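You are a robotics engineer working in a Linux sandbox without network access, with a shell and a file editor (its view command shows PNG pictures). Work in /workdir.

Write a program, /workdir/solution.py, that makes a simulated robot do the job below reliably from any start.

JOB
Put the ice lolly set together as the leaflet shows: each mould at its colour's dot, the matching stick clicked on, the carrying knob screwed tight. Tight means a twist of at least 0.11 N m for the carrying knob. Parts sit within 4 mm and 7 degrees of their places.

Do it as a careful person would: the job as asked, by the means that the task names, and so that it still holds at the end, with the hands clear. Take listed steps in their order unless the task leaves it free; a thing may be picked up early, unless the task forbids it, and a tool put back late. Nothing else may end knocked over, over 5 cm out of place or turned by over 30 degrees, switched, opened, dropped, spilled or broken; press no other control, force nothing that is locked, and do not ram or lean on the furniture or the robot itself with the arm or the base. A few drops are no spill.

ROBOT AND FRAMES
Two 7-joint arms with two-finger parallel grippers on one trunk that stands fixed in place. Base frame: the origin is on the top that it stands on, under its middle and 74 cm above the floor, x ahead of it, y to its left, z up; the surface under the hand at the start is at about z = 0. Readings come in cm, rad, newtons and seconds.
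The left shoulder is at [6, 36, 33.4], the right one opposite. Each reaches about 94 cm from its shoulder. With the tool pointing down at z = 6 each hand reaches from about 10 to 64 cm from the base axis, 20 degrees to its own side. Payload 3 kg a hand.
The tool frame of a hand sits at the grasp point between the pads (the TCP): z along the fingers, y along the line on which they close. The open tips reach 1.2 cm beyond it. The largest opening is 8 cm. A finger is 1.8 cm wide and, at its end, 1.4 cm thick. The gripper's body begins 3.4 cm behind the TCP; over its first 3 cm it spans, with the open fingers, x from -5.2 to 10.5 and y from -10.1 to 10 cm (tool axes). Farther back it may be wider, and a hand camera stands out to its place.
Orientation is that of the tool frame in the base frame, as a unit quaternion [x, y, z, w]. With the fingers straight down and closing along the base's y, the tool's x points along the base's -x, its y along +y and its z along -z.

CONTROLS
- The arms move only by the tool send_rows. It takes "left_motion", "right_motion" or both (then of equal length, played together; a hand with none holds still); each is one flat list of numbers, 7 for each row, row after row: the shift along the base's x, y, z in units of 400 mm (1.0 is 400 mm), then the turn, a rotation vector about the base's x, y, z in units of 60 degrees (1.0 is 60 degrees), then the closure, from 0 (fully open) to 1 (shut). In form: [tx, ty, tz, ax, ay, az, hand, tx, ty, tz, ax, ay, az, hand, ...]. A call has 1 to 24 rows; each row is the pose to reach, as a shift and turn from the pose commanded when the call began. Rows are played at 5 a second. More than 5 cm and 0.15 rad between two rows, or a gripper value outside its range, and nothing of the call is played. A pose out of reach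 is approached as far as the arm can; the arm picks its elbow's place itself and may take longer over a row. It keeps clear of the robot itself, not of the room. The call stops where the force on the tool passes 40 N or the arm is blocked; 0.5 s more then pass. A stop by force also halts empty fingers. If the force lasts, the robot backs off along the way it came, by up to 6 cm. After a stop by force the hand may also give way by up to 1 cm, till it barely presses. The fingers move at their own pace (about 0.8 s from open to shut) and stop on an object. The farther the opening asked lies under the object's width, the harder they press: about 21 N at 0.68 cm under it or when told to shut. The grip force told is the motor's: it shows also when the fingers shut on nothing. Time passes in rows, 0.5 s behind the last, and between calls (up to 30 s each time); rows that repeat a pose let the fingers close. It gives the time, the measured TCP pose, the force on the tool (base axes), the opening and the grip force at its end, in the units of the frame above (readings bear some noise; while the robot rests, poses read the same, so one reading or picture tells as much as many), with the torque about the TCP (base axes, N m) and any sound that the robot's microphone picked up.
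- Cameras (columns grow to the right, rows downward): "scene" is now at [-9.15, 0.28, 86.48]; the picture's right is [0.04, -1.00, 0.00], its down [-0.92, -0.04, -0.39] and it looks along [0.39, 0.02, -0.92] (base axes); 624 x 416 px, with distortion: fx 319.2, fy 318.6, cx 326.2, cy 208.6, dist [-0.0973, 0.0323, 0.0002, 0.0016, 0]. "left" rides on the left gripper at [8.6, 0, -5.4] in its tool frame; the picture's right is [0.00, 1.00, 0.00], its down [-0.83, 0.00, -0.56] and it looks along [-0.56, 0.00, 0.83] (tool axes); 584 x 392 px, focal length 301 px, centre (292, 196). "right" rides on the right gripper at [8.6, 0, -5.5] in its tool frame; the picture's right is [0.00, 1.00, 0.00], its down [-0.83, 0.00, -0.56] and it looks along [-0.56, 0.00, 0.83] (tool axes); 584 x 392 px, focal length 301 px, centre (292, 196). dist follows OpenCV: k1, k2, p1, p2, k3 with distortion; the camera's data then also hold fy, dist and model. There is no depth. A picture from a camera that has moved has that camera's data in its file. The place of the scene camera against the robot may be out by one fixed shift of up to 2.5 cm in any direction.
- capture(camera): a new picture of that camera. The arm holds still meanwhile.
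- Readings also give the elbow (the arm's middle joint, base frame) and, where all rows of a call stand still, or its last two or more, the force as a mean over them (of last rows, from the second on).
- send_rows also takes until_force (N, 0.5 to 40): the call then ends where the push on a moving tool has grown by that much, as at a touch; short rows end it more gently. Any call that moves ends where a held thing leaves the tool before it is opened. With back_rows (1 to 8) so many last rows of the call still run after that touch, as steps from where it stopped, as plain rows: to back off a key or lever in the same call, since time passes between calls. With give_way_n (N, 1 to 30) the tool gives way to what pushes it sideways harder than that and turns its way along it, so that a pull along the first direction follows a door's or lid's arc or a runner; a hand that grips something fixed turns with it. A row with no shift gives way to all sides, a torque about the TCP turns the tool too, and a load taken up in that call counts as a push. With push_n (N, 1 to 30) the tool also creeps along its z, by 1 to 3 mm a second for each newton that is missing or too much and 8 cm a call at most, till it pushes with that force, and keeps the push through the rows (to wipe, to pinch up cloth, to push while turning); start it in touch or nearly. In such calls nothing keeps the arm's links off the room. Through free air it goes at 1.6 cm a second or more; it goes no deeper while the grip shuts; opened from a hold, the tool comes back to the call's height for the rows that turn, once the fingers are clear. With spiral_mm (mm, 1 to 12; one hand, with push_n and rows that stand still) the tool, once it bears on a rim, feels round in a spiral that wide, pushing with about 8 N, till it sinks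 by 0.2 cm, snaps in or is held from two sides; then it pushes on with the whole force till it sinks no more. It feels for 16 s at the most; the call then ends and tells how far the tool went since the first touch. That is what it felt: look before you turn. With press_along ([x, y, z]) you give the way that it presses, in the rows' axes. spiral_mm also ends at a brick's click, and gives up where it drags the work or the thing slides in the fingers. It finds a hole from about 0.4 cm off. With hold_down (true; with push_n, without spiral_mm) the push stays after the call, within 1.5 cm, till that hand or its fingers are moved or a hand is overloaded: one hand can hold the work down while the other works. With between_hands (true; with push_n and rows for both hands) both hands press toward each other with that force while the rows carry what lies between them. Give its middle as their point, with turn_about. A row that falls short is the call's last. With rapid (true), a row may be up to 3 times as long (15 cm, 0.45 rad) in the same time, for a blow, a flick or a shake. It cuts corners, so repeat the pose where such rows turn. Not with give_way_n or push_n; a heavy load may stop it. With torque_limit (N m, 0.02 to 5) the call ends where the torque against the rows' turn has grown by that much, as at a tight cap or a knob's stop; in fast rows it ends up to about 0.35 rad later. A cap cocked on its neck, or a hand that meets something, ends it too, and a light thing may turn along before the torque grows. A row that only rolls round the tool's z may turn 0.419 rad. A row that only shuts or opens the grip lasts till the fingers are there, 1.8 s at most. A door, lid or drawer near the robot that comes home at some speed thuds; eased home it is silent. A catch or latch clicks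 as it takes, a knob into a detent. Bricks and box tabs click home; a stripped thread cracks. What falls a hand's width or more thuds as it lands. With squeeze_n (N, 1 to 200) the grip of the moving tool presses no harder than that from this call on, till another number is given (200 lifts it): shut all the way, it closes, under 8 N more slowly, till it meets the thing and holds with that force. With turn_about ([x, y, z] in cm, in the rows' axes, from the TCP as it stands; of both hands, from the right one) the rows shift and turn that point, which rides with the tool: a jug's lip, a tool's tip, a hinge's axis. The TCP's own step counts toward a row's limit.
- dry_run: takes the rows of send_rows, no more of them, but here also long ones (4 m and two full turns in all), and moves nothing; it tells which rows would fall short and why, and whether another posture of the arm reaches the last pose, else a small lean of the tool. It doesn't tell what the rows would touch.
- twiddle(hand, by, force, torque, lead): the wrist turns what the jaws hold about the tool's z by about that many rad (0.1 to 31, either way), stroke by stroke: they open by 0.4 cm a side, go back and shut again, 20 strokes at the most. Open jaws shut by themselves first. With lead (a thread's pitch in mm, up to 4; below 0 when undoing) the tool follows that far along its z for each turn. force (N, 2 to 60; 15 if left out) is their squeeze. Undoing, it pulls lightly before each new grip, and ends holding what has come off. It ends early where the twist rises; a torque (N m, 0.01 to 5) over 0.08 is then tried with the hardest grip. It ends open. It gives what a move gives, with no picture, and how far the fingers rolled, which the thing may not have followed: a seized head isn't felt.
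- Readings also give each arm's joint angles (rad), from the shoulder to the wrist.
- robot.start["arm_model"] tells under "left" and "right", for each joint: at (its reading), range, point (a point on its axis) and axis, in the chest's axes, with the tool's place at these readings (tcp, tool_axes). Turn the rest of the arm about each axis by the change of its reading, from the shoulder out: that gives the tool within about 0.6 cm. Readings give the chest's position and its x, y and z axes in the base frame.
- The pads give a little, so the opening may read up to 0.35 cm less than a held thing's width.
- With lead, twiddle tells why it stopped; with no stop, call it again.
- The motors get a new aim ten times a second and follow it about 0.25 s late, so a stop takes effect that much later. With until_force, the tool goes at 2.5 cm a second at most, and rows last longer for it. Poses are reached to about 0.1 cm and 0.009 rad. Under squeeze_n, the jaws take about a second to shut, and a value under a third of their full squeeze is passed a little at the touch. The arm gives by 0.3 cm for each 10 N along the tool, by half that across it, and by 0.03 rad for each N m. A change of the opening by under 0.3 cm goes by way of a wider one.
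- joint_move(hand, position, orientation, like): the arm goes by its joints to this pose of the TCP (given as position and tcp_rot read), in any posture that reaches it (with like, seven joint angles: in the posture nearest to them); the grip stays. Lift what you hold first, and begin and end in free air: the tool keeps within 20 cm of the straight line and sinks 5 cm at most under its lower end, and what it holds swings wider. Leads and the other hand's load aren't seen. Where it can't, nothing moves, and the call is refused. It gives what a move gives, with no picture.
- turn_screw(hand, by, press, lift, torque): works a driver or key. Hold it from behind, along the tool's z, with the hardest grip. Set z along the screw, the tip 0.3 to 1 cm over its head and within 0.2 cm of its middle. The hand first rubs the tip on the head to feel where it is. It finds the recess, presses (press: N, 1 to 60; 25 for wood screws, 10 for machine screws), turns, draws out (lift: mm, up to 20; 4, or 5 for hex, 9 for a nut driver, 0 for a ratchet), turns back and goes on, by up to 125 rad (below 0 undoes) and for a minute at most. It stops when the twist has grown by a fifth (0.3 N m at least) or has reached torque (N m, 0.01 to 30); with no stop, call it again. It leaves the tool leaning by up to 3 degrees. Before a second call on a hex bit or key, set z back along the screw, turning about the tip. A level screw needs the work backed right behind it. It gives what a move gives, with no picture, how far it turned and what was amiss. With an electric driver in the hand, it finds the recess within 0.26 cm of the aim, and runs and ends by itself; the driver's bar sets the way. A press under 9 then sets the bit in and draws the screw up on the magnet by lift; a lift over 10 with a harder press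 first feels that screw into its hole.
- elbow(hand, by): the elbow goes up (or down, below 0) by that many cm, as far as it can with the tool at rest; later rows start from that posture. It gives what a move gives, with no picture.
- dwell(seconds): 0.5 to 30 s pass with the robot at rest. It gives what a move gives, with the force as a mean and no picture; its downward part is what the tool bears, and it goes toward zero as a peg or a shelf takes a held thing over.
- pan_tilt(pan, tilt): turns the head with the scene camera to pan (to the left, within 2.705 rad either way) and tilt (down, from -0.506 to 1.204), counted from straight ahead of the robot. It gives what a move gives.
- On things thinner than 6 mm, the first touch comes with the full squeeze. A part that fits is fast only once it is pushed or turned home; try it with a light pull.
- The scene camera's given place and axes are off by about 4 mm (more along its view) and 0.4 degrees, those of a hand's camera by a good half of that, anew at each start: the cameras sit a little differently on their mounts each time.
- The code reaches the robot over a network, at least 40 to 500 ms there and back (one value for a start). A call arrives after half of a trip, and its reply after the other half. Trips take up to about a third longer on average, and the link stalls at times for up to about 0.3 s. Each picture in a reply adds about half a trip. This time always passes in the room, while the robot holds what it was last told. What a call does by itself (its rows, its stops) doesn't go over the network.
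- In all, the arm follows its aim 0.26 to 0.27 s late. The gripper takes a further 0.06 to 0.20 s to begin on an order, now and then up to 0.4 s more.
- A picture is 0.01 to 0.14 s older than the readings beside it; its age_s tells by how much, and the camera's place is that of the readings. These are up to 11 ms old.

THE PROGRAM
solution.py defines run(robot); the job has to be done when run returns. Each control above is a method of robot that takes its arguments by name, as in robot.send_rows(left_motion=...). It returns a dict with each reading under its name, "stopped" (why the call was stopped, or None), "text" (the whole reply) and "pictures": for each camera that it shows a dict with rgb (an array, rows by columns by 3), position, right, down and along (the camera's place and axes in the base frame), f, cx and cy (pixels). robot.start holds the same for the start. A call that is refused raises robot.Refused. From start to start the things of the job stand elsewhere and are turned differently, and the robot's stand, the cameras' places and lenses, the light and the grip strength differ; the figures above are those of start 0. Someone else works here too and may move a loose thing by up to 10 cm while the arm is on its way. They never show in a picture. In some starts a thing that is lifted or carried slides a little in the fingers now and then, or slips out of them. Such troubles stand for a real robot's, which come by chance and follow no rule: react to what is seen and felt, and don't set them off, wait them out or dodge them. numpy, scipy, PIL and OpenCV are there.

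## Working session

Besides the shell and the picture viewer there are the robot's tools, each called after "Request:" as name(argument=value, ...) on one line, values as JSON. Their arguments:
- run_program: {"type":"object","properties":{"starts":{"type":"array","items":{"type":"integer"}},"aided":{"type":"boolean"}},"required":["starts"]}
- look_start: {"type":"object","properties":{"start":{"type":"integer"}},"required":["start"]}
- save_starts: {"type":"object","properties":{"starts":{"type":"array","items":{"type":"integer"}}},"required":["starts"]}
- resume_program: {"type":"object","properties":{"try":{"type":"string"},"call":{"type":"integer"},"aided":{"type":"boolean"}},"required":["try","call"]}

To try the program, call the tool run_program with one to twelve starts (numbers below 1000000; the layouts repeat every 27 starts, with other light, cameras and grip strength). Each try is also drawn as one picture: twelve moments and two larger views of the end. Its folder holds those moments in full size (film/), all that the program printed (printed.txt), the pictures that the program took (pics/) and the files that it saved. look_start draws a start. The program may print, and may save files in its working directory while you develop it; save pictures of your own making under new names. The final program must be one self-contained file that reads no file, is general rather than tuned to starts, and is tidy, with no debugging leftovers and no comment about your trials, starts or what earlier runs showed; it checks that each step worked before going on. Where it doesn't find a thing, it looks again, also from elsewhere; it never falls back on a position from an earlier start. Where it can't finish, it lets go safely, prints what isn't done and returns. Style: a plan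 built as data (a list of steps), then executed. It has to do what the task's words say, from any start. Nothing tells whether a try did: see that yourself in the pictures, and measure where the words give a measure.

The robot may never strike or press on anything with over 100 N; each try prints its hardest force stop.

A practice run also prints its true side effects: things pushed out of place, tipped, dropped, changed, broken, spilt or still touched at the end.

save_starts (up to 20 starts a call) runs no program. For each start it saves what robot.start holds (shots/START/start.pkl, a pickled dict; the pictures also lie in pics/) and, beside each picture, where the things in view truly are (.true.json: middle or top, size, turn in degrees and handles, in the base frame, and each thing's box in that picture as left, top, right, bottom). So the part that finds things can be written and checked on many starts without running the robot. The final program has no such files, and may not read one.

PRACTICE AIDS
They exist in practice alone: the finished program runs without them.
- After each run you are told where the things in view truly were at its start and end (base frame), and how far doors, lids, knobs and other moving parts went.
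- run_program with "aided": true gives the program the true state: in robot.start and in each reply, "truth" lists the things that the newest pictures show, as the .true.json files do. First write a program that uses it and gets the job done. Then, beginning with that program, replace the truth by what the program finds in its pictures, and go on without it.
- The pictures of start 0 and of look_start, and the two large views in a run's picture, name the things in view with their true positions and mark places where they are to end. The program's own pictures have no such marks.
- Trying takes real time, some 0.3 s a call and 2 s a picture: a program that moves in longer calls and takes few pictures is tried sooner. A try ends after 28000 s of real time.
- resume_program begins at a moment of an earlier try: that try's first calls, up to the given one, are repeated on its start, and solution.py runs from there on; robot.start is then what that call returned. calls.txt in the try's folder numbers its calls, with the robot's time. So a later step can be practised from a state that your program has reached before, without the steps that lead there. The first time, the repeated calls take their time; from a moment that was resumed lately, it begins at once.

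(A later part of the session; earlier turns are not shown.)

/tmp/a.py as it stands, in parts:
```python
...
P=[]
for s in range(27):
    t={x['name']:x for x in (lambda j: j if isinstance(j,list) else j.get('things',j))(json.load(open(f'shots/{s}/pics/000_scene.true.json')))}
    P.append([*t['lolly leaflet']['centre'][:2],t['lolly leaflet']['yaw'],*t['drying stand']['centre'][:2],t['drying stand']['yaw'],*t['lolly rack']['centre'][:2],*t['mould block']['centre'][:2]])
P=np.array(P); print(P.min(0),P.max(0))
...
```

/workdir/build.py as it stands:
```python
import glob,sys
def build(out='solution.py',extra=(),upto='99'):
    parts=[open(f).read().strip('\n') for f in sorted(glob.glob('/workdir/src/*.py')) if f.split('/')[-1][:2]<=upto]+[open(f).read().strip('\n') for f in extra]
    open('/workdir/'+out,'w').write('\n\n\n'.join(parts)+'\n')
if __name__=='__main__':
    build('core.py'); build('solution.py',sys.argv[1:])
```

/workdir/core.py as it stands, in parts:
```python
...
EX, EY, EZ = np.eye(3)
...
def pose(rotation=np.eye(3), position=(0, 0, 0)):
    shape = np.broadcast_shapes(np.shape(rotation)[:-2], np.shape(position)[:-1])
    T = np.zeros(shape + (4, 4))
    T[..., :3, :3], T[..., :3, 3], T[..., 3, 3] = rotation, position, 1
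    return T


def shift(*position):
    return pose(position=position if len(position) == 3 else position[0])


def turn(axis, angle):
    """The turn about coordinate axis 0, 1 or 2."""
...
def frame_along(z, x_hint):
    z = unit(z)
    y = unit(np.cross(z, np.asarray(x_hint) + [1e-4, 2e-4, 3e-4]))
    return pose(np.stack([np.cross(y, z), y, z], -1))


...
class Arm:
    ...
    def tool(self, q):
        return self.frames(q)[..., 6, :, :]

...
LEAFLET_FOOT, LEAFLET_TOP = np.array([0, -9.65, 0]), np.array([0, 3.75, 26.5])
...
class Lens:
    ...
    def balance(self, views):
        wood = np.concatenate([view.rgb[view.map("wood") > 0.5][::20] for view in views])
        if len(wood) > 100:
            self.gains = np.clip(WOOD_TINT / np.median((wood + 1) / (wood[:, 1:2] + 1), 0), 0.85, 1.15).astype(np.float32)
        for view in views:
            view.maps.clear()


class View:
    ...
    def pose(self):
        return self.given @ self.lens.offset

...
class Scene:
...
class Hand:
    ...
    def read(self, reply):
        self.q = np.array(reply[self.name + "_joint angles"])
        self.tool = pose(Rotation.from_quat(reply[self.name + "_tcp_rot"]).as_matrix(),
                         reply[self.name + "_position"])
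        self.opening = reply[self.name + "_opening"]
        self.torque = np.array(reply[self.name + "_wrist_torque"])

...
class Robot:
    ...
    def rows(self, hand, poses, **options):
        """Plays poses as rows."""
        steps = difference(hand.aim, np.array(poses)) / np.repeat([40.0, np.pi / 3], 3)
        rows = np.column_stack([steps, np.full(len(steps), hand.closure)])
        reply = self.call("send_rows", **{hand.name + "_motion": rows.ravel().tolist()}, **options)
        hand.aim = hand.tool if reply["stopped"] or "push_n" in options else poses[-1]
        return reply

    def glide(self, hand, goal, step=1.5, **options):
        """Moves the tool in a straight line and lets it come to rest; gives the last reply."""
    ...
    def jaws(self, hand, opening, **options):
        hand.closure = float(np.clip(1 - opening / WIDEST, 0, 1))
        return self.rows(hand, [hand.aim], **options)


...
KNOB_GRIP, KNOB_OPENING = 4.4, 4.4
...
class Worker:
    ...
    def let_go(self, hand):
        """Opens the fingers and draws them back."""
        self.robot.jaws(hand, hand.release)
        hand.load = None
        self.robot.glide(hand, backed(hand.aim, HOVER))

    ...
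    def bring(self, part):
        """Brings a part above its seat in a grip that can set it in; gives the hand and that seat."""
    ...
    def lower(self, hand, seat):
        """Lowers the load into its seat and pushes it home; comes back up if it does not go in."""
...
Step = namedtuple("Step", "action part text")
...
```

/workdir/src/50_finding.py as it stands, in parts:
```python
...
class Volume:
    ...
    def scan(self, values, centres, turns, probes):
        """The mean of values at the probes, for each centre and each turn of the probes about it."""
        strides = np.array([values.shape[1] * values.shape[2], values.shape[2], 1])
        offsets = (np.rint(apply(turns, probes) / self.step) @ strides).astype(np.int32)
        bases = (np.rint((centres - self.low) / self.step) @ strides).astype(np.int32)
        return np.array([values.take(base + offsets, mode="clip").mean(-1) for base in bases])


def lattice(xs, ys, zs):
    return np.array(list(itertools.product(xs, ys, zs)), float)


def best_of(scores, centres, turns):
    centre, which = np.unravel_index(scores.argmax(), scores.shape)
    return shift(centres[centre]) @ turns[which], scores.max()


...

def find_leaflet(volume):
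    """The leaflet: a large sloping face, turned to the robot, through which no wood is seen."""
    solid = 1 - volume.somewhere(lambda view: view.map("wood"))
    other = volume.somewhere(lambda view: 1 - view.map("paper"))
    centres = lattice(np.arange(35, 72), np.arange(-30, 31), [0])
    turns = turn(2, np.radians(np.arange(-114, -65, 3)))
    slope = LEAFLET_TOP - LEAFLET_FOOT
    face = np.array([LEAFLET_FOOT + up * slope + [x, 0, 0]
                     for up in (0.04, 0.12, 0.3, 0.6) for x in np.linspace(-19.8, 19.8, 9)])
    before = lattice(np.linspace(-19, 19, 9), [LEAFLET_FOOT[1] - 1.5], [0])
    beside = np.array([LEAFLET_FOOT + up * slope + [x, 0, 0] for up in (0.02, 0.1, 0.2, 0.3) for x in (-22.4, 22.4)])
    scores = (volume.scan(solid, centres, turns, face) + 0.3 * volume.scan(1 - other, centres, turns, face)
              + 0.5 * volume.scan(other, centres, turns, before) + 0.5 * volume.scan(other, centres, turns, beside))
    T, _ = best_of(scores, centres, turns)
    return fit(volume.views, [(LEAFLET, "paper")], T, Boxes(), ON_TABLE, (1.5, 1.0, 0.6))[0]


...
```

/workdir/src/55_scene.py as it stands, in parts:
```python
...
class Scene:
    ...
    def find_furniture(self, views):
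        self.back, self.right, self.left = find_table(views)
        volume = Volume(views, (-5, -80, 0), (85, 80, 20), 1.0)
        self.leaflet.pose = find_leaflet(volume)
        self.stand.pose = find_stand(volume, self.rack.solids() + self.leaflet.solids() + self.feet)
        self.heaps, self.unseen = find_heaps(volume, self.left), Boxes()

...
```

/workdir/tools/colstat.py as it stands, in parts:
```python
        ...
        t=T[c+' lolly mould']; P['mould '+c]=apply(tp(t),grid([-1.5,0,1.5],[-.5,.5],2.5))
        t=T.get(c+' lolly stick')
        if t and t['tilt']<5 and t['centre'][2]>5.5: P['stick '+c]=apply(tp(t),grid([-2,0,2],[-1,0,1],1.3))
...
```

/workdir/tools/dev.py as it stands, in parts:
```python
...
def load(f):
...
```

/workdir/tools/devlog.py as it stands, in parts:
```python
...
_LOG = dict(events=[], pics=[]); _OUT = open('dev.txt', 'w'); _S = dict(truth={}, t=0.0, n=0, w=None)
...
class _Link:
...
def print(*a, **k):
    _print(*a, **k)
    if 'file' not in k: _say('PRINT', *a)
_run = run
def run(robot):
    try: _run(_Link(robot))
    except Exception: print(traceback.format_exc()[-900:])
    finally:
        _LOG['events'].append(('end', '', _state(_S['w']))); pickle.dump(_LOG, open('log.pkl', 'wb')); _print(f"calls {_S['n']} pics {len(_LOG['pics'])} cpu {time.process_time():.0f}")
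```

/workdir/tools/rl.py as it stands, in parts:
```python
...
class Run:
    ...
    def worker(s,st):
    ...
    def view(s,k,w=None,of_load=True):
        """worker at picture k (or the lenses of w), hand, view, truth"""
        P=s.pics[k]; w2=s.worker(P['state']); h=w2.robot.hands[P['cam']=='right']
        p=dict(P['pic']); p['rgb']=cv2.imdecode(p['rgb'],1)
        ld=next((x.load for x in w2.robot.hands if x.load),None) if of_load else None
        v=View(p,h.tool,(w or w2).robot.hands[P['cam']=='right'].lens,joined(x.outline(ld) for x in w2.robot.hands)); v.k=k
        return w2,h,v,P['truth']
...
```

View /workdir/view/a.png

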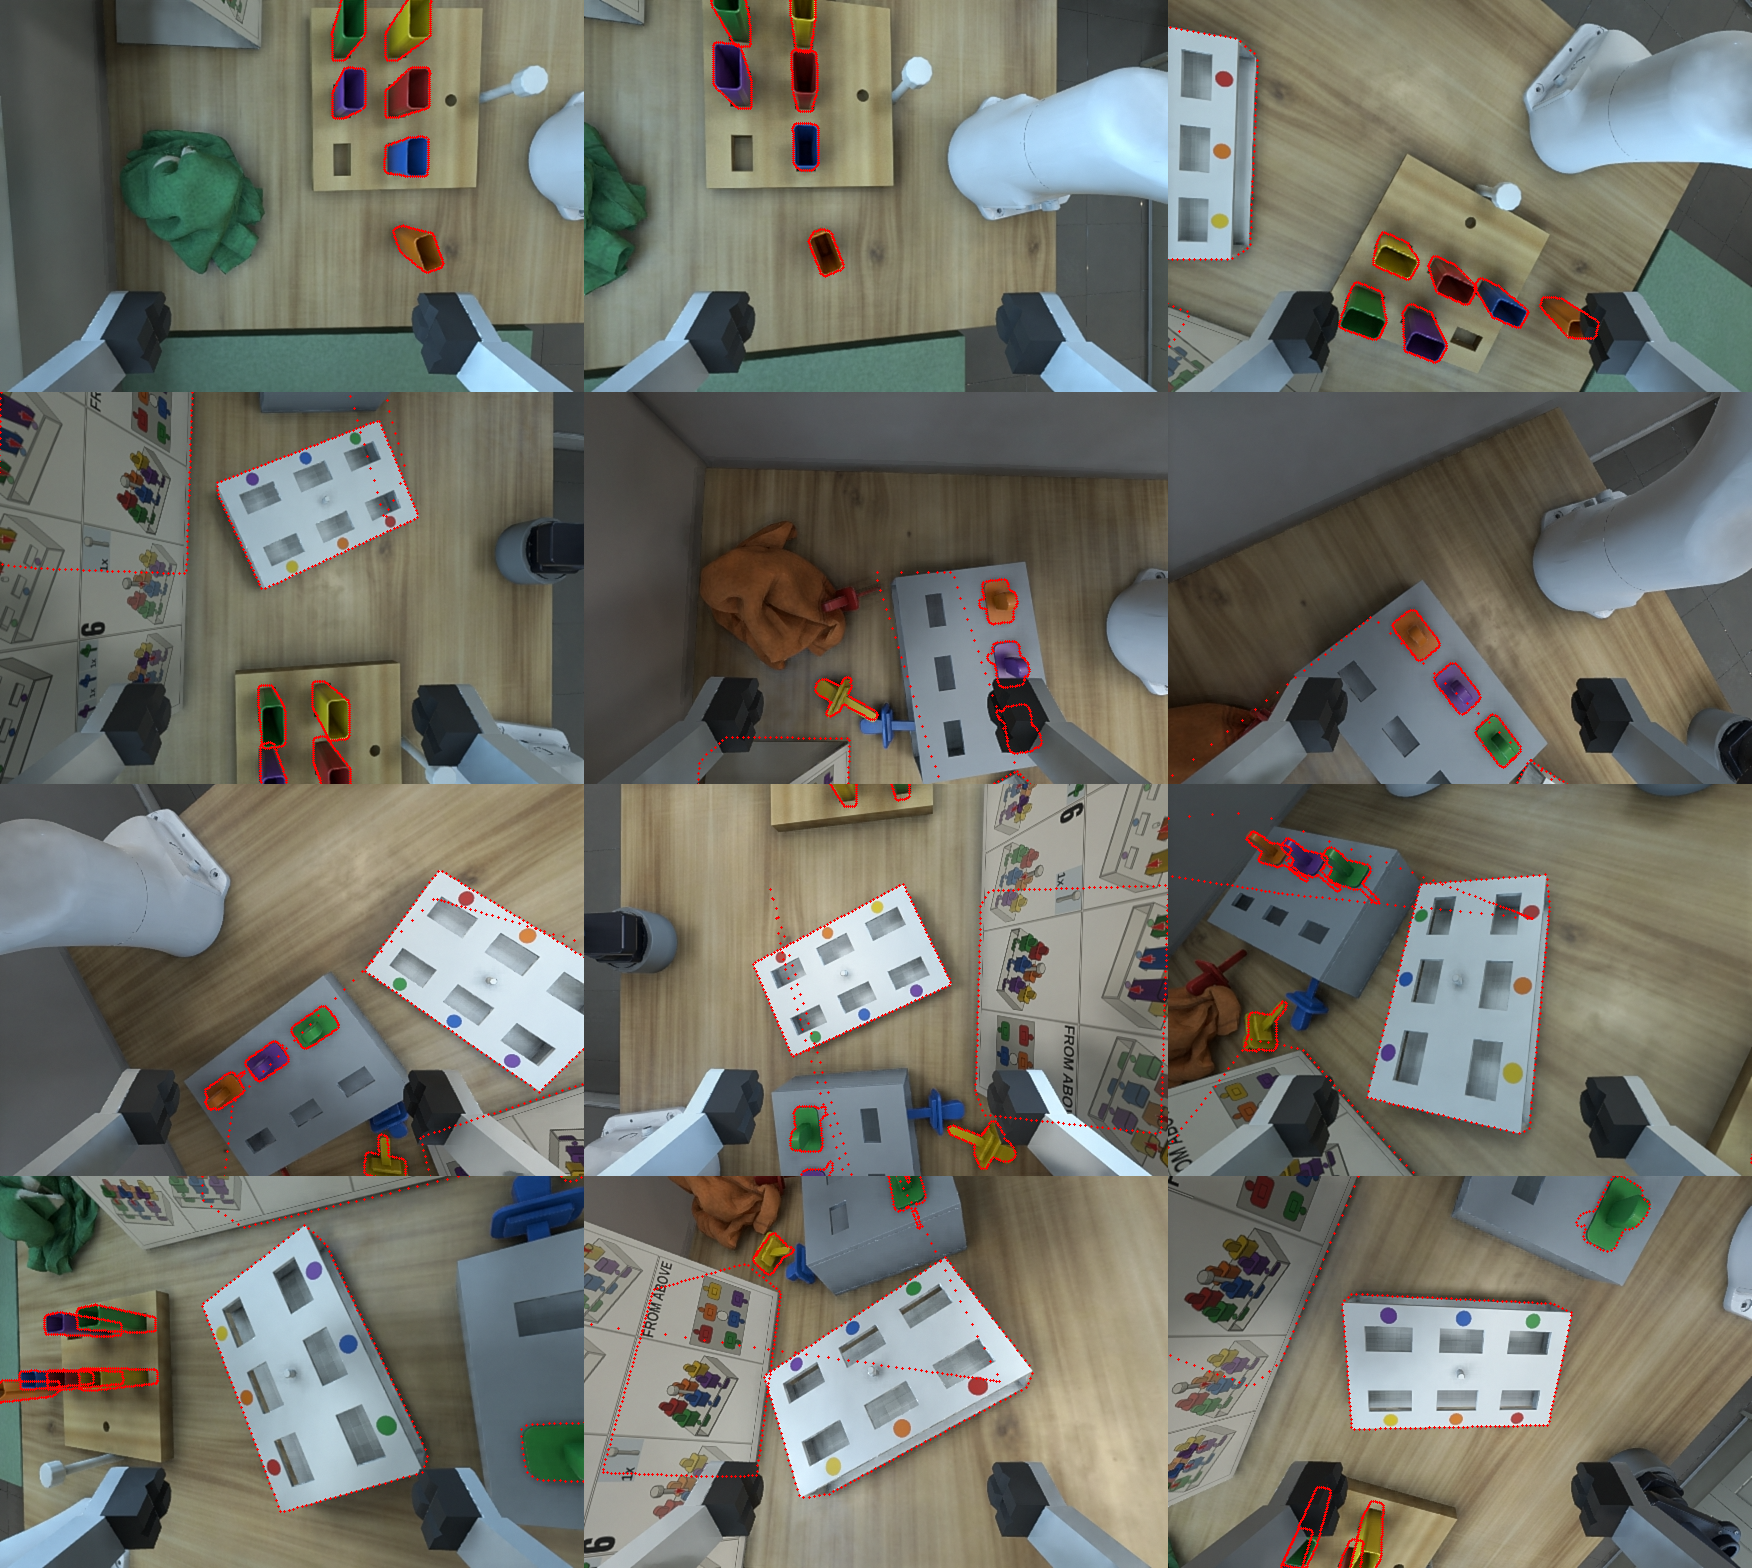

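```bash
cd /workdir && python - <<'EOF'
s=open('/tmp/a.py').read()
s=s.replace("""    t={x['name']:x for x in (lambda j: j if isinstance(j,list) else j.get('things',j))(json.load(open(f'shots/{s}/pics/000_scene.true.json')))}
""","""    t={x['name']:x for f in glob.glob(f'shots/{s}/pics/*.true.json') for x in (lambda j: j if isinstance(j,list) else j.get('things',j))(json.load(open(f)))}
    if len({'drying stand','lolly leaflet','lolly rack','mould block'}-set(t)): continue
""")
open('/tmp/a.py','w').write(s)
EOF
./py /tmp/a.py
```

```text
Traceback (most recent call last):
  File "/tmp/a.py", line 9, in <module>
    P=np.array(P); print(P.min(0),P.max(0))
                         ~~~~~^^^
ValueError: zero-size array to reduction operation minimum which has no identity
```

```bash
cd /workdir && python - <<'EOF'
import json,glob
for s in (0,5): print([(x['name'],x.get('centre')) for f in glob.glob(f'shots/{s}/pics/*.true.json') for x in (lambda j: j if isinstance(j,list) else j.get('things',j))(json.load(open(f))) if 'lolly m' not in x['name'] and 'lolly st' not in x['name']])
s=open('/tmp/a.py').read()
a=s.index("    if len({"); b=s.index("P=np.array(P)")
s=s[:a]+"    if 'lolly leaflet' in t: P.append([*t['lolly leaflet']['centre'][:2],t['lolly leaflet']['yaw']])\n"+s[b:]
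open('/tmp/a.py','w').write(s)
EOF
./py /tmp/a.py
```

```text
[('lolly rack', [32.5, 6.2, 3.2]), ('carrying knob', [20.6, 36.4, 5.2]), ('orange t-shirt', [61.8, -35.3, 3.6]), ('lolly leaflet', [59.6, 11.9, 13.3]), ('lolly rack', [32.5, 6.2, 3.2]), ('carrying knob', [20.6, 36.4, 5.2]), ('orange t-shirt', [61.8, -35.3, 3.6]), ('lolly leaflet', [59.6, 11.9, 13.3]), ('lolly rack', [32.5, 6.2, 3.2]), ('carrying knob', [20.6, 36.4, 5.2]), ('orange t-shirt', [61.8, -35.3, 3.6]), ('lolly leaflet', [59.6, 11.9, 13.3])]
[('lolly rack', [30.3, 0.4, 3.2]), ('carrying knob', [21.8, 20.8, 5.2]), ('green t-shirt', [61.2, 41.7, 3.2]), ('lolly leaflet', [61.3, -5.4, 13.3]), ('drying stand', [32.9, -28.6, 3.4]), ('lolly rack', [30.3, 0.4, 3.2]), ('carrying knob', [21.8, 20.8, 5.2]), ('green t-shirt', [61.2, 41.7, 3.2]), ('lolly leaflet', [61.3, -5.4, 13.3]), ('drying stand', [32.9, -28.6, 3.4]), ('lolly rack', [30.3, 0.4, 3.2]), ('carrying knob', [21.8, 20.8, 5.2]), ('green t-shirt', [61.2, 41.7, 3.2]), ('lolly leaflet', [61.3, -5.4, 13.3]), ('drying stand', [32.9, -28.6, 3.4])]
[ 53.4 -11.8 -96. ] [ 61.6  11.9 -87. ]
[[1.   1.   1.   1.   1.   1.   1.   1.   0.94]
 [1.   1.   1.   1.   1.   1.   1.   1.   1.  ]
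 [1.   0.5  1.   0.17 1.   0.79 1.   0.5  1.  ]
 [0.5  1.   1.   1.   1.   1.   1.   1.   0.5 ]]
[[1.   1.   1.   1.   1.   1.   1.   1.   0.51]
 [1.   1.   1.   1.   1.   1.   1.   0.1  0.92]
 [1.   0.5  1.   0.17 1.   0.01 1.   0.5  1.  ]
 [0.5  0.59 1.   1.   1.   1.   1.   1.   0.5 ]]
[0.92 0.27 0.15 0.5  0.63 1.   0.99 1.   1.  ]
[0.48 1.   0.5  1.   0.   0.01 0.   0.  ]
[[1.   1.   0.5  0.99 1.   1.   1.   1.   0.95]
 [1.   1.   1.   1.   1.   1.   1.   1.   1.  ]
 [1.   1.   0.01 1.   1.   1.   1.   1.   0.09]
 [1.   1.   0.   1.   1.   1.   0.99 1.   1.  ]]
[[0.8  1.   0.55 0.   0.01 0.   0.   0.68 0.35]
 [0.83 1.   1.   0.   0.   0.12 0.01 0.7  0.74]
 [0.51 1.   0.01 0.51 0.5  0.47 0.51 0.58 0.1 ]
 [0.11 1.   0.01 0.39 0.45 0.6  0.32 0.83 0.71]]
[0.79 1.   0.99 0.33 0.99 1.   0.94 1.   1.  ]
[0.39 1.   0.35 0.99 1.   1.   0.72 1.  ]
```

```bash
cd /workdir && python - <<'EOF'
p='src/50_finding.py'; s=open(p).read()
s=s.replace('''def find_leaflet(volume):
    """The leaflet: a large sloping face, turned to the robot, through which no wood is seen."""''','''def find_leaflet(volume, rack):
    """The leaflet: a large sloping face behind the rack, through which no wood is seen."""''')
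s=s.replace("centres = lattice(np.arange(35, 72), np.arange(-30, 31), [0])","centres = lattice(np.arange(round(rack[0, 3]) + 16, 75), np.arange(-30, 31), [0])")
s=s.replace("+ 0.3 * volume.scan(1 - other, centres, turns, face)","+ 0.6 * volume.scan(1 - other, centres, turns, face)")
open(p,'w').write(s)
p='src/55_scene.py'; s=open(p).read()
s=s.replace("find_leaflet(volume)","find_leaflet(volume, self.rack.pose)")
open(p,'w').write(s)
p='tools/devlog.py'; s=open(p).read()
s=s.replace("    try: _run(_Link(robot))","    _LOG['start'] = {k: v for k, v in robot.start.items() if k != 'pictures'}\n    try: _run(_Link(robot))")
open(p,'w').write(s)
EOF
cat > tools/x_knob.py <<'EOF'
def _screw(self, part):
    robot = self.robot
    hand, seat = self.bring(part)
    target = self.lower(hand, seat)
    print("knob on", hand.tool[:3, 3], hand.q, hand.held[:3, 3], target[:3, 3])
    def roll(by, step, **o):
        n = int(np.ceil(abs(by) / step))
        r = robot.rows(hand, [hand.aim @ turn(2, by * k / n) for k in range(1, n + 1)], **o)
        return r
    def state(tag, r):
        tr = {t['name']: t for t in robot.link.capture(camera=hand.name).get('truth') or []}
        k, rk = tr.get('carrying knob', {}), tr.get('lolly rack', {})
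        print(tag, hand.tool[:3, 3], 'q7', round(hand.q[6], 2), 'T', r[hand.name + '_wrist_torque'], 'F', r[hand.name + '_wrist_force'], 'o', hand.opening, k.get('centre'), k.get('yaw'), k.get('tilt'), rk.get('yaw'), r['stopped'], r.get('heard'))
    r = robot.jaws(hand, KNOB_OPENING); state('open', r)
    robot.glide(hand, shift(target[:3, 3] + (KNOB_GRIP + 0.87) * EZ) @ frame_along(-EZ, hand.tool[:3, 0]))
    sign = hand.arm.mirror
    for stroke in range(7):
        back = np.floor((hand.q[6] * sign + 2.6) / (np.pi / 6)) * np.pi / 6
        if back > 0: roll(-back, 0.41)
        robot.jaws(hand, 0)
        r = roll(5.0, 0.41, push_n=10, torque_limit=0.12)
        state(f'stroke {stroke}', r)
        if stroke == 0: print(r['text'][:900])
        if r['stopped']: break
        robot.jaws(hand, KNOB_OPENING)
    for stroke in range(4):
        robot.jaws(hand, KNOB_OPENING)
        roll(-np.floor((hand.q[6] * sign + 2.6) / (np.pi / 6)) * np.pi / 6, 0.41)
        robot.jaws(hand, 0)
        for k in range(3):
            r = roll(1.6, 0.08, push_n=10, torque_limit=0.08)
            if r['stopped']: break
        state(f'slow {stroke}', r)
        if r['stopped']: break
    print(r['text'][:900])
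    if hand.q[6] * sign > 1.5:
        robot.jaws(hand, KNOB_OPENING); roll(-np.pi / 2, 0.41); robot.jaws(hand, 0)
    for k in range(8):
        r = robot.rows(hand, [hand.aim @ turn(2, 0.1)] * 5, push_n=15); state(f'step {k}', r)
    part.pose, part.match, part.is_set = target, 1.0, True
    hand.release = KNOB_OPENING; self.let_go(hand)
PLAN = [Step(Worker.set_in, "orange mould", "orange"), Step(Worker.set_in, "orange stick", "stick"), Step(_screw, "knob", "knob")]
ATTEMPTS = 3
EOF
./py build.py tools/devlog.py tools/x_knob.py && cat > /tmp/a.py <<'EOF'
from rl import *
for r in (24,15,2,23):
    R=Run(f'009_start{r}'); st=R.events[0][2]; w=R.worker(st)
    V=[R.view(k,w)[2] for k in range(8)]
    w.scene.find_furniture(V); tr={k:v for P in R.pics for k,v in P['truth'].items()}
    print(w.scene.leaflet.pose[:2,3],tr['lolly leaflet']['centre'],w.scene.stand.pose[:2,3],tr['drying stand']['centre'])
EOF
./py /tmp/a.py
```

```text
[61.58237325 -3.1220805 ] [61.6, 0.4, 13.3] [ 35.75431012 -31.54271017] [35.7, -31.6, 3.4]
[61.61342914  7.00149802] [61.5, 6.9, 13.3] [ 38.40379438 -30.16352026] [38.3, -30.1, 3.4]
[53.48090918 -0.72892251] [53.4, -0.7, 13.3] [ 30.12676768 -22.21627134] [30.1, -22.2, 3.4]
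[60.00404179 -8.91110486] [60.0, -8.8, 13.3] [ 34.48103559 -31.53642487] [34.5, -31.5, 3.4]
```

```bash
cd /workdir && python - <<'EOF'
p='src/50_finding.py'; s=open(p).read()
a=s.index("    beside = np.array([LEAFLET_FOOT"); b=s.index("    T, _ = best_of(scores, centres, turns)")
s=s[:a]+'''    ends, beside = (np.array([LEAFLET_FOOT + up * slope + [x, 0, 0] for up in (0.03, 0.1, 0.2, 0.3) for x in (-out, out)])
                    for out in (19.8, 22.4))
    scores = sum(weight * volume.scan(values, centres, turns, points) for weight, values, points in (
        (1, solid, face), (-0.6, other, face), (0.5, other, before), (1, solid, ends), (-0.5, solid, beside)))
'''+s[b:]
open(p,'w').write(s)
EOF
./py build.py tools/devlog.py tools/x_knob.py && cat >> /tmp/a.py <<'EOF'
for f in FILES:
    V,lens,tr,d,hands=load(f); sc=Scene(d); V=V[:8]
    for n,l in lens.items(): l.balance([v for v in V if v.cam==n])
    sc.rack.pose=tp(tr['lolly rack'],0); sc.find_furniture(V)
    print(f[-16:-8],(sc.leaflet.pose[:2,3]-tr['lolly leaflet']['centre'][:2]).round(1),(sc.stand.pose[:2,3]-tr['drying stand']['centre'][:2]).round(1))
EOF
./py /tmp/a.py
```

```text
[61.69505843  0.81271571] [61.6, 0.4, 13.3] [ 35.75431012 -31.54271017] [35.7, -31.6, 3.4]
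[61.62131926  6.99268155] [61.5, 6.9, 13.3] [ 38.40379438 -30.16352026] [38.3, -30.1, 3.4]
[53.48087762 -0.72791898] [53.4, -0.7, 13.3] [ 30.12676768 -22.21627134] [30.1, -22.2, 3.4]
[60.00404179 -8.91110486] [60.0, -8.8, 13.3] [ 34.48103559 -31.53642487] [34.5, -31.5, 3.4]
8_start0 [0.1 0.3] [0.  0.1]
8_start1 [0.  0.4] [0.1 0.1]
8_start2 [0.1 0.2] [ -6.8 -36.9]
8_start6 [0.1 0. ] [-0.   0.2]
8_start9 [0.2 0.1] [0.1 1.3]
_start11 [0.1 0.6] [0.  0.4]
_start14 [-0. -0.] [-0.  -0.1]
_start15 [0.1 0.5] [0.1 0.1]
_start17 [-0.2  0.3] [ 0.  -0.2]
_start19 [-0.2  0.4] [45.4 74.4]
_start23 [ 0.2 -0.1] [-0.2 -0.1]
_start24 [0.3 2.3] [ 0.1 -0.1]
```

Request:
run_program(starts=[15,24,2], aided=true)

```text
start 15: the program ran to its end; ended at 304 s after 114 calls; force stops 0; side effects: il knob is still touched; picture: runs/010_start15/film.png
truly, at the start (base frame, cm): lolly rack middle [24.6, 0.4, 3.2], turned -47.0 degrees; red lolly mould middle [32.8, 30.0, 4.5], turned -100.0 degrees; orange lolly mould middle [41.6, 36.3, 4.5], turned -100.0 degrees; yellow lolly mould middle [31.4, 22.4, 4.5], turned -100.0 degrees; green lolly mould middle [43.0, 7.1, 4.0], turned 26.0 degrees; blue lolly mould middle [34.3, 37.7, 4.5], turned -100.0 degrees; purple lolly mould middle [40.2, 28.7, 4.5], turned -100.0 degrees; red lolly stick middle [41.9, -38.2, 5.9], turned -94.0 degrees; orange lolly stick middle [33.9, -37.7, 5.9], turned -94.0 degrees; yellow lolly stick middle [42.3, -30.4, 5.9], turned -94.0 degrees; green lolly stick middle [34.8, -22.1, 5.9], turned -94.0 degrees; blue lolly stick middle [48.2, -7.9, 2.9], turned 5.0 degrees; purple lolly stick middle [34.3, -29.9, 5.9], turned -94.0 degrees; carrying knob middle [25.5, 31.4, 5.7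], turned 80.0 degrees; lolly leaflet middle [61.5, 6.9, 13.3], turned -89.0 degrees; orange t-shirt middle [61.8, -40.3, 3.6]
truly, at the end (base frame, cm): lolly rack middle [24.7, 0.3, 3.2], turned -47.0 degrees; red lolly mould middle [32.9, 30.0, 4.5], turned -100.0 degrees; orange lolly mould middle [27.2, 2.7, 4.5], turned 133.0 degrees; yellow lolly mould middle [31.4, 22.4, 4.5], turned -100.0 degrees; green lolly mould middle [43.0, 7.1, 4.0], turned 26.0 degrees; blue lolly mould middle [34.3, 37.7, 4.5], turned -100.0 degrees; purple lolly mould middle [40.2, 28.7, 4.5], turned -100.0 degrees; red lolly stick middle [41.9, -38.2, 5.9], turned -94.0 degrees; orange lolly stick middle [27.2, 2.7, 7.8], turned -46.0 degrees; green lolly stick middle [34.8, -22.1, 5.9], turned -94.0 degrees; blue lolly stick middle [48.2, -7.9, 2.9], turned 5.0 degrees; purple lolly stick middle [34.3, -29.9, 5.9], turned -94.0 degrees; carrying knob middle [24.3, 0.2, 18.1], turned 1.0 degrees; second window sash middle [85.4, 13.3, 75.0], turned to 0.0 degrees (shut 0.0, open 80.0); mould block middle [32.9, 30.0, 1.1], turned -100.0 degrees; drying stand middle [38.3, -30.1, 3.4], turned -94.0 degrees
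truly, parts that move: second window sash turns from 0 (shut) to 80 (open) degrees: 0 at the start, 0 to 0 on the way, 0 at the end
Trying to knob: it did not go into its seat.
Trying to knob: it did not go into its seat.
Trying to knob: it did not go into its seat.
Not done: knob.
calls 114 pics 27 cpu 88

start 24: the program ran to its end; ended at 165 s after 74 calls; force stops 0; side effects: il orange is still touched; picture: runs/010_start24/film.png
truly, at the start (base frame, cm): lolly rack middle [35.0, -5.0, 3.2], turned 25.0 degrees; red lolly mould middle [34.0, 28.7, 4.5], turned -89.0 degrees; orange lolly mould middle [31.6, 48.1, 4.0], turned -69.0 degrees; yellow lolly mould middle [34.2, 20.9, 4.5], turned -89.0 degrees; green lolly mould middle [41.7, 21.1, 4.5], turned -89.0 degrees; blue lolly mould middle [33.8, 36.5, 4.5], turned -89.0 degrees; purple lolly mould middle [41.5, 28.9, 4.5], turned -89.0 degrees; red lolly stick middle [51.2, -40.6, 2.5], turned -174.0 degrees; orange lolly stick middle [32.8, -39.8, 5.9], turned -82.0 degrees; yellow lolly stick middle [52.0, -26.4, 1.9], turned 64.0 degrees; green lolly stick middle [30.7, -24.4, 5.9], turned -82.0 degrees; blue lolly stick middle [45.5, -23.2, 1.9], turned -86.0 degrees; purple lolly stick middle [31.8, -32.1, 5.9], turned -82.0 degrees; carrying knob middle [21.7, 28.0, 5.2], turned -23.0 degrees; lolly leaflet middle [61.6, 0.4, 13.3], turned -91.0 degrees; orange t-shirt middle [61.7, -40.3, 3.5]
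truly, at the end (base frame, cm): lolly rack middle [35.0, -5.0, 3.2], turned 25.0 degrees; red lolly mould middle [34.0, 28.7, 4.5], turned -89.0 degrees; orange lolly mould middle [33.3, -1.6, 12.4], turned -155.0 degrees; yellow lolly mould middle [34.2, 20.9, 4.5], turned -89.0 degrees; green lolly mould middle [41.7, 21.1, 4.5], turned -89.0 degrees; blue lolly mould middle [33.8, 36.5, 4.5], turned -89.0 degrees; purple lolly mould middle [41.5, 28.9, 4.5], turned -89.0 degrees; red lolly stick middle [51.2, -40.6, 2.5], turned -174.0 degrees; orange lolly stick middle [32.8, -39.8, 5.9], turned -82.0 degrees; yellow lolly stick middle [52.0, -26.4, 1.9], turned 64.0 degrees; green lolly stick middle [30.7, -24.4, 5.9], turned -82.0 degrees; blue lolly stick middle [45.5, -23.2, 1.9], turned -86.0 degrees; purple lolly stick middle [31.8, -32.1, 5.9], turned -82.0 degrees; carrying knob middle [21.7, 28.0, 5.2], turned -23.0 degrees; lolly leaflet middle [61.6, 0.4, 13.3], turned -91.0 degrees; drying stand middle [35.7, -31.6, 3.4], turned -82.0 degrees
truly, parts that move: second window sash turns from 0 (shut) to 80 (open) degrees: 0 at the start, 0 to 0 on the way, 0 at the end
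Trying to orange: it did not go into its seat.
Trying to orange: it did not go into its seat.
Trying to orange: it did not go into its seat.
Not done: orange; stick; knob.
calls 74 pics 19 cpu 45

start 2: the program ran to its end; ended at 14 s after 7 calls; force stops 0; side effects: none; picture: runs/010_start2/film.png
truly, at the start (base frame, cm): lolly rack middle [20.4, 8.0, 3.2], turned 13.0 degrees; red lolly mould middle [29.5, 33.5, 4.5], turned -90.0 degrees; orange lolly mould middle [37.0, 41.3, 4.5], turned -90.0 degrees; yellow lolly mould middle [29.5, 25.7, 4.5], turned -90.0 degrees; green lolly mould middle [37.2, 18.5, 4.0], turned 49.0 degrees; blue lolly mould middle [29.5, 41.3, 4.5], turned -90.0 degrees; purple lolly mould middle [37.0, 33.5, 4.5], turned -90.0 degrees; red lolly stick middle [33.7, -30.2, 5.9], turned -93.0 degrees; orange lolly stick middle [26.9, -35.6, 5.7], turned -2.0 degrees; yellow lolly stick middle [34.1, -22.4, 5.9], turned -93.0 degrees; green lolly stick middle [26.5, -14.2, 5.9], turned -93.0 degrees; blue lolly stick middle [34.5, -14.6, 5.9], turned -93.0 degrees; purple lolly stick middle [10.9, -21.8, 1.9], turned 165.0 degrees; carrying knob middle [21.4, 31.7, 3.4], turned -137.0 degrees; lolly leaflet middle [53.4, -0.7, 13.3], turned -89.0 degrees; drying stand middle [30.1, -22.2, 3.4], turned -93.0 degrees
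truly, at the end (base frame, cm): lolly rack middle [20.4, 8.0, 3.2], turned 13.0 degrees; red lolly mould middle [29.5, 33.5, 4.5], turned -90.0 degrees; orange lolly mould middle [37.0, 41.3, 4.5], turned -90.0 degrees; yellow lolly mould middle [29.5, 25.7, 4.5], turned -90.0 degrees; green lolly mould middle [37.2, 18.5, 4.0], turned 49.0 degrees; blue lolly mould middle [29.5, 41.3, 4.5], turned -90.0 degrees; purple lolly mould middle [37.0, 33.5, 4.5], turned -90.0 degrees; red lolly stick middle [33.7, -30.2, 5.9], turned -93.0 degrees; orange lolly stick middle [26.9, -35.6, 5.7], turned -2.0 degrees; yellow lolly stick middle [34.1, -22.4, 5.9], turned -93.0 degrees; green lolly stick middle [26.5, -14.2, 5.9], turned -93.0 degrees; blue lolly stick middle [34.5, -14.6, 5.9], turned -93.0 degrees; purple lolly stick middle [10.9, -21.8, 1.9], turned 165.0 degrees; carrying knob middle [21.4, 31.7, 3.4], turned -137.0 degrees; second window sash middle [80.3, 18.4, 75.0], turned to 0.0 degrees (shut 0.0, open 80.0)
truly, parts that move: second window sash turns from 0 (shut) to 80 (open) degrees: 0 at the start, 0 to 0 on the way, 0 at the end
~^^^^^^^^^^^^^^
  File "solution.py", line 1896, in run
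    worker.get_ready()
    ~~~~~~~~~~~~~~~~^^
  File "solution.py", line 1734, in get_ready
    self.robot.rest(hand)
    ~~~~~~~~~~~~~~~^^^^^^
  File "solution.py", line 1266, in rest
    self.travel(hand, RESTING)
    ~~~~~~~~~~~^^^^^^^^^^^^^^^
  File "solution.py", line 1246, in travel
    if all(self.swing(hand, q, T) for q, T in zip(legs, tools)):
       ~~~^^^^^^^^^^^^^^^^^^^^^^^^^^^^^^^^^^^^^^^^^^^^^^^^^^^^^
  File "solution.py", line 1246, in <genexpr>
    if all(self.swing(hand, q, T) for q, T in zip(legs, tools)):
           ~~~~~~~~~~^^^^^^^^^^^^
  File "solution.py", line 1261, in swing
    raise Trouble(f"the {hand.name} arm was stopped: {reply['stopped']}")
<run_path>.Trouble: the right arm was stopped: stopped (right hand): the arm was blocked (forearm on something outside); the commanded pose is now the measured one

calls 7 pics 0 cpu 2
```

```bash
cd /workdir && cut -c1-250 runs/010_start2/dev.txt | head -9; head -9 runs/009_start2/dev.txt | cut -c1-150; echo; sed -n '/survey/,$p' runs/010_start24/dev.txt | cut -c1-190 | head -32
```

```text
[1 1s]    send_rows left [51.45 31.61 35.97] o 8.0 F [0.4, -0.4, 0.5] Tz -0.01    
[2 3s]    joint_move left [51.41 31.69 50.05] o 8.0 F [1.2, 0.0, 0.1] Tz -0.01    dq 0.00
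[3 5s]    joint_move left [51.43 31.66 61.97] o 8.0 F [0.8, 0.2, -0.2] Tz -0.01    dq 0.00
[4 6s]    joint_move left [52.48 36.05 79.57] o 8.0 F [0.6, 0.4, 0.2] Tz 0.02    dq 0.01
[5 8s]    joint_move left [57.02 36.03 68.5 ] o 8.0 F [-0.1, 0.5, -0.2] Tz 0.05    dq 0.01
[6 10s]    send_rows right [47.84 -7.72 36.01] o 8.02 F [0.3, -0.1, 0.3] Tz -0.02    
[7 14s]    joint_move right [ 37.95 -24.34  65.84] o 8.02 F [-0.9, -0.2, 0.7] Tz 0.0  stopped (right hand): the arm was blocked (forearm on something outside); the commanded pose is now the measured one  dq 1.26
[7 14s] PRINT ~^^^^^^^^^^^^^^
  File "solution.py", line 1896, in run
[1 1s]    send_rows left [51.45 31.62 35.96] o 8.0 F [0.4, -0.4, 0.5] Tz -0.01    
[2 3s]    joint_move left [51.46 31.64 50.04] o 8.0 F [1.0, 0.0, 0.2] Tz -0.01    dq 0.00
[3 4s]    joint_move left [51.46 31.65 62.01] o 8.0 F [0.8, 0.2, -0.1] Tz -0.01    dq 0.00
[4 6s]    joint_move left [52.45 36.   79.56] o 8.0 F [0.5, 0.4, 0.3] Tz 0.02    dq 0.01
[5 8s]    joint_move left [57.   36.02 68.52] o 8.0 F [-0.3, 0.5, -0.3] Tz 0.05    dq 0.01
[6 10s]    send_rows right [47.84 -7.73 36.04] o 8.02 F [0.3, -0.1, 0.3] Tz -0.02    
[7 12s]    joint_move right [ 34.02 -33.3   74.67] o 8.02 F [0.8, 0.4, 0.0] Tz 0.03    dq 0.98
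[8 15s]    joint_move right [ 57.02 -36.    68.48] o 8.02 F [0.5, 1.1, 0.6] Tz -0.01    dq 0.02
[9 17s]    joint_move left [55.06 36.01 73.18] o 8.0 F [-0.9, -0.5, -0.2] Tz 0.03    dq 0.00

[41 106s] survey redm:0.88 oram:0.88 yelm:0.83 grem:0.87 blum:0.86 purm:0.88 reds:0.74 oras:0.72 yels:0.80 gres:0.87 blus:0.83 purs:0.84 knok:0.79 (35.2s)
[41 106s] pick orange mould left z3.6 w4.5 p30 s0.0 k0 q[-0.62  0.03  0.21  2.64 -0.06  1.    0.01] (4.1s)
[42 112s]    send_rows left [57.01 36.01 68.45] o 5.9 F [0.8, 0.0, -0.3] Tz -0.01    
[43 115s]    joint_move right [20.97 -8.97 41.62] o 8.01 F [0.0, -0.6, -0.1] Tz 0.0    dq 0.07
[44 117s]    joint_move right [ 57.03 -36.07  68.49] o 8.01 F [0.0, -0.3, 0.4] Tz 0.01    dq 0.04
[45 120s]    joint_move left [34.04 49.04 11.92] o 5.9 F [0.1, 0.3, -1.1] Tz 0.0    dq 0.41
[46 120s]   pic 12 left
[46 120s] refit orange mould 0.95 moved [-0.01 -0.09  0.08 -0.   -0.    0.  ] ERR [-0.06  0.12  0.15] tilt 2/0 yaw 0 (0.1s)
[47 122s]    send_rows left [34.02 48.92 12.  ] o 5.9 F [-0.1, -0.2, 1.0] Tz -0.01    
[48 125s]    send_rows left [31.58 48.2   7.62] o 5.9 F [0.0, 0.5, -0.2] Tz 0.01 {'until_force': 3.5}   
[49 126s]    send_rows left [31.6  48.2   7.63] o 4.53 F [0.7, -1.3, 0.2] Tz 0.05    
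[50 128s]    send_rows left [31.59 48.2   7.83] o 4.53 F [-0.3, 0.1, -0.4] Tz 0.0 {'until_force': 10}   
[51 130s]    send_rows left [31.61 48.05 11.76] o 4.53 F [-0.6, 0.1, 0.4] Tz 0.01 {'until_force': 10}   
[52 133s]    send_rows left [31.76 47.96 15.68] o 4.53 F [-0.5, 0.0, -1.2] Tz -0.03 {'until_force': 10}   
[53 133s]   pic 13 left
[53 133s] inspect orange mould 0.85 held [-1.81 -0.07  3.09] z[ 0.52  0.02 -0.86] ERR [ 0.03 -0.03  0.1 ] tilt 0/0 yaw -0 (0.2s)
[54 136s]    joint_move left [45.34 25.82 20.84] o 4.53 F [0.2, -0.4, -0.9] Tz -0.01    dq 0.17
[55 138s]    joint_move left [33.48 -1.98 16.11] o 4.53 F [0.5, -1.1, -0.1] Tz -0.01    dq 0.03
[56 138s]   pic 14 left
[56 138s] inspect orange mould 0.78 held [-1.98 -0.02  2.96] z[ 0.56  0.01 -0.83] ERR [ 0.12 -0.28  0.15] tilt 3/0 yaw 1 (0.2s)
[56 138s] find_seat [33.54 -1.94  4.5 ] ERR [-0.01 -0.02  0.  ] tilt 0/0 yaw 0 (0.1s)
[57 141s]    send_rows left [33.54 -1.95 16.06] o 4.53 F [0.2, -0.1, -0.3] Tz 0.01    
[58 143s]    send_rows left [33.53 -1.91 13.25] o 4.53 F [-1.1, 0.2, 0.2] Tz 0.01 {'until_force': 3.5}   
[59 145s]    send_rows left [33.53 -1.95 12.7 ] o 4.53 F [0.2, -0.2, 1.0] Tz -0.01 {'until_force': 5} stopped in row 4 (left hand): the force on the tool changed by as much as was asked; the
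[60 146s]    send_rows left [33.54 -2.02 16.02] o 4.53 F [-0.7, 0.6, -1.0] Tz 0.02    
[60 146s] PRINT Trying to orange: it did not go into its seat.
[61 146s]   pic 15 left
[61 146s] inspect orange mould 0.77 held [-1.96 -0.02  2.97] z[ 0.56  0.01 -0.83] ERR [ 0.14 -0.16  0.06] tilt 1/4 yaw 0 (0.1s)
[62 148s]    joint_move left [33.55 -2.   16.01] o 4.53 F [0.2, -0.6, 0.1] Tz -0.03    dq 0.01
[63 148s]   pic 16 left
[63 148s] inspect orange mould 0.77 held [-1.96 -0.02  2.97] z[ 0.56  0.01 -0.83] ERR [ 0.15 -0.14  0.05] tilt 1/4 yaw 0 (0.2s)
[63 148s] find_seat [33.55 -1.9   4.5 ] ERR [-0.    0.03  0.  ] tilt 0/0 yaw 0 (0.1s)
```

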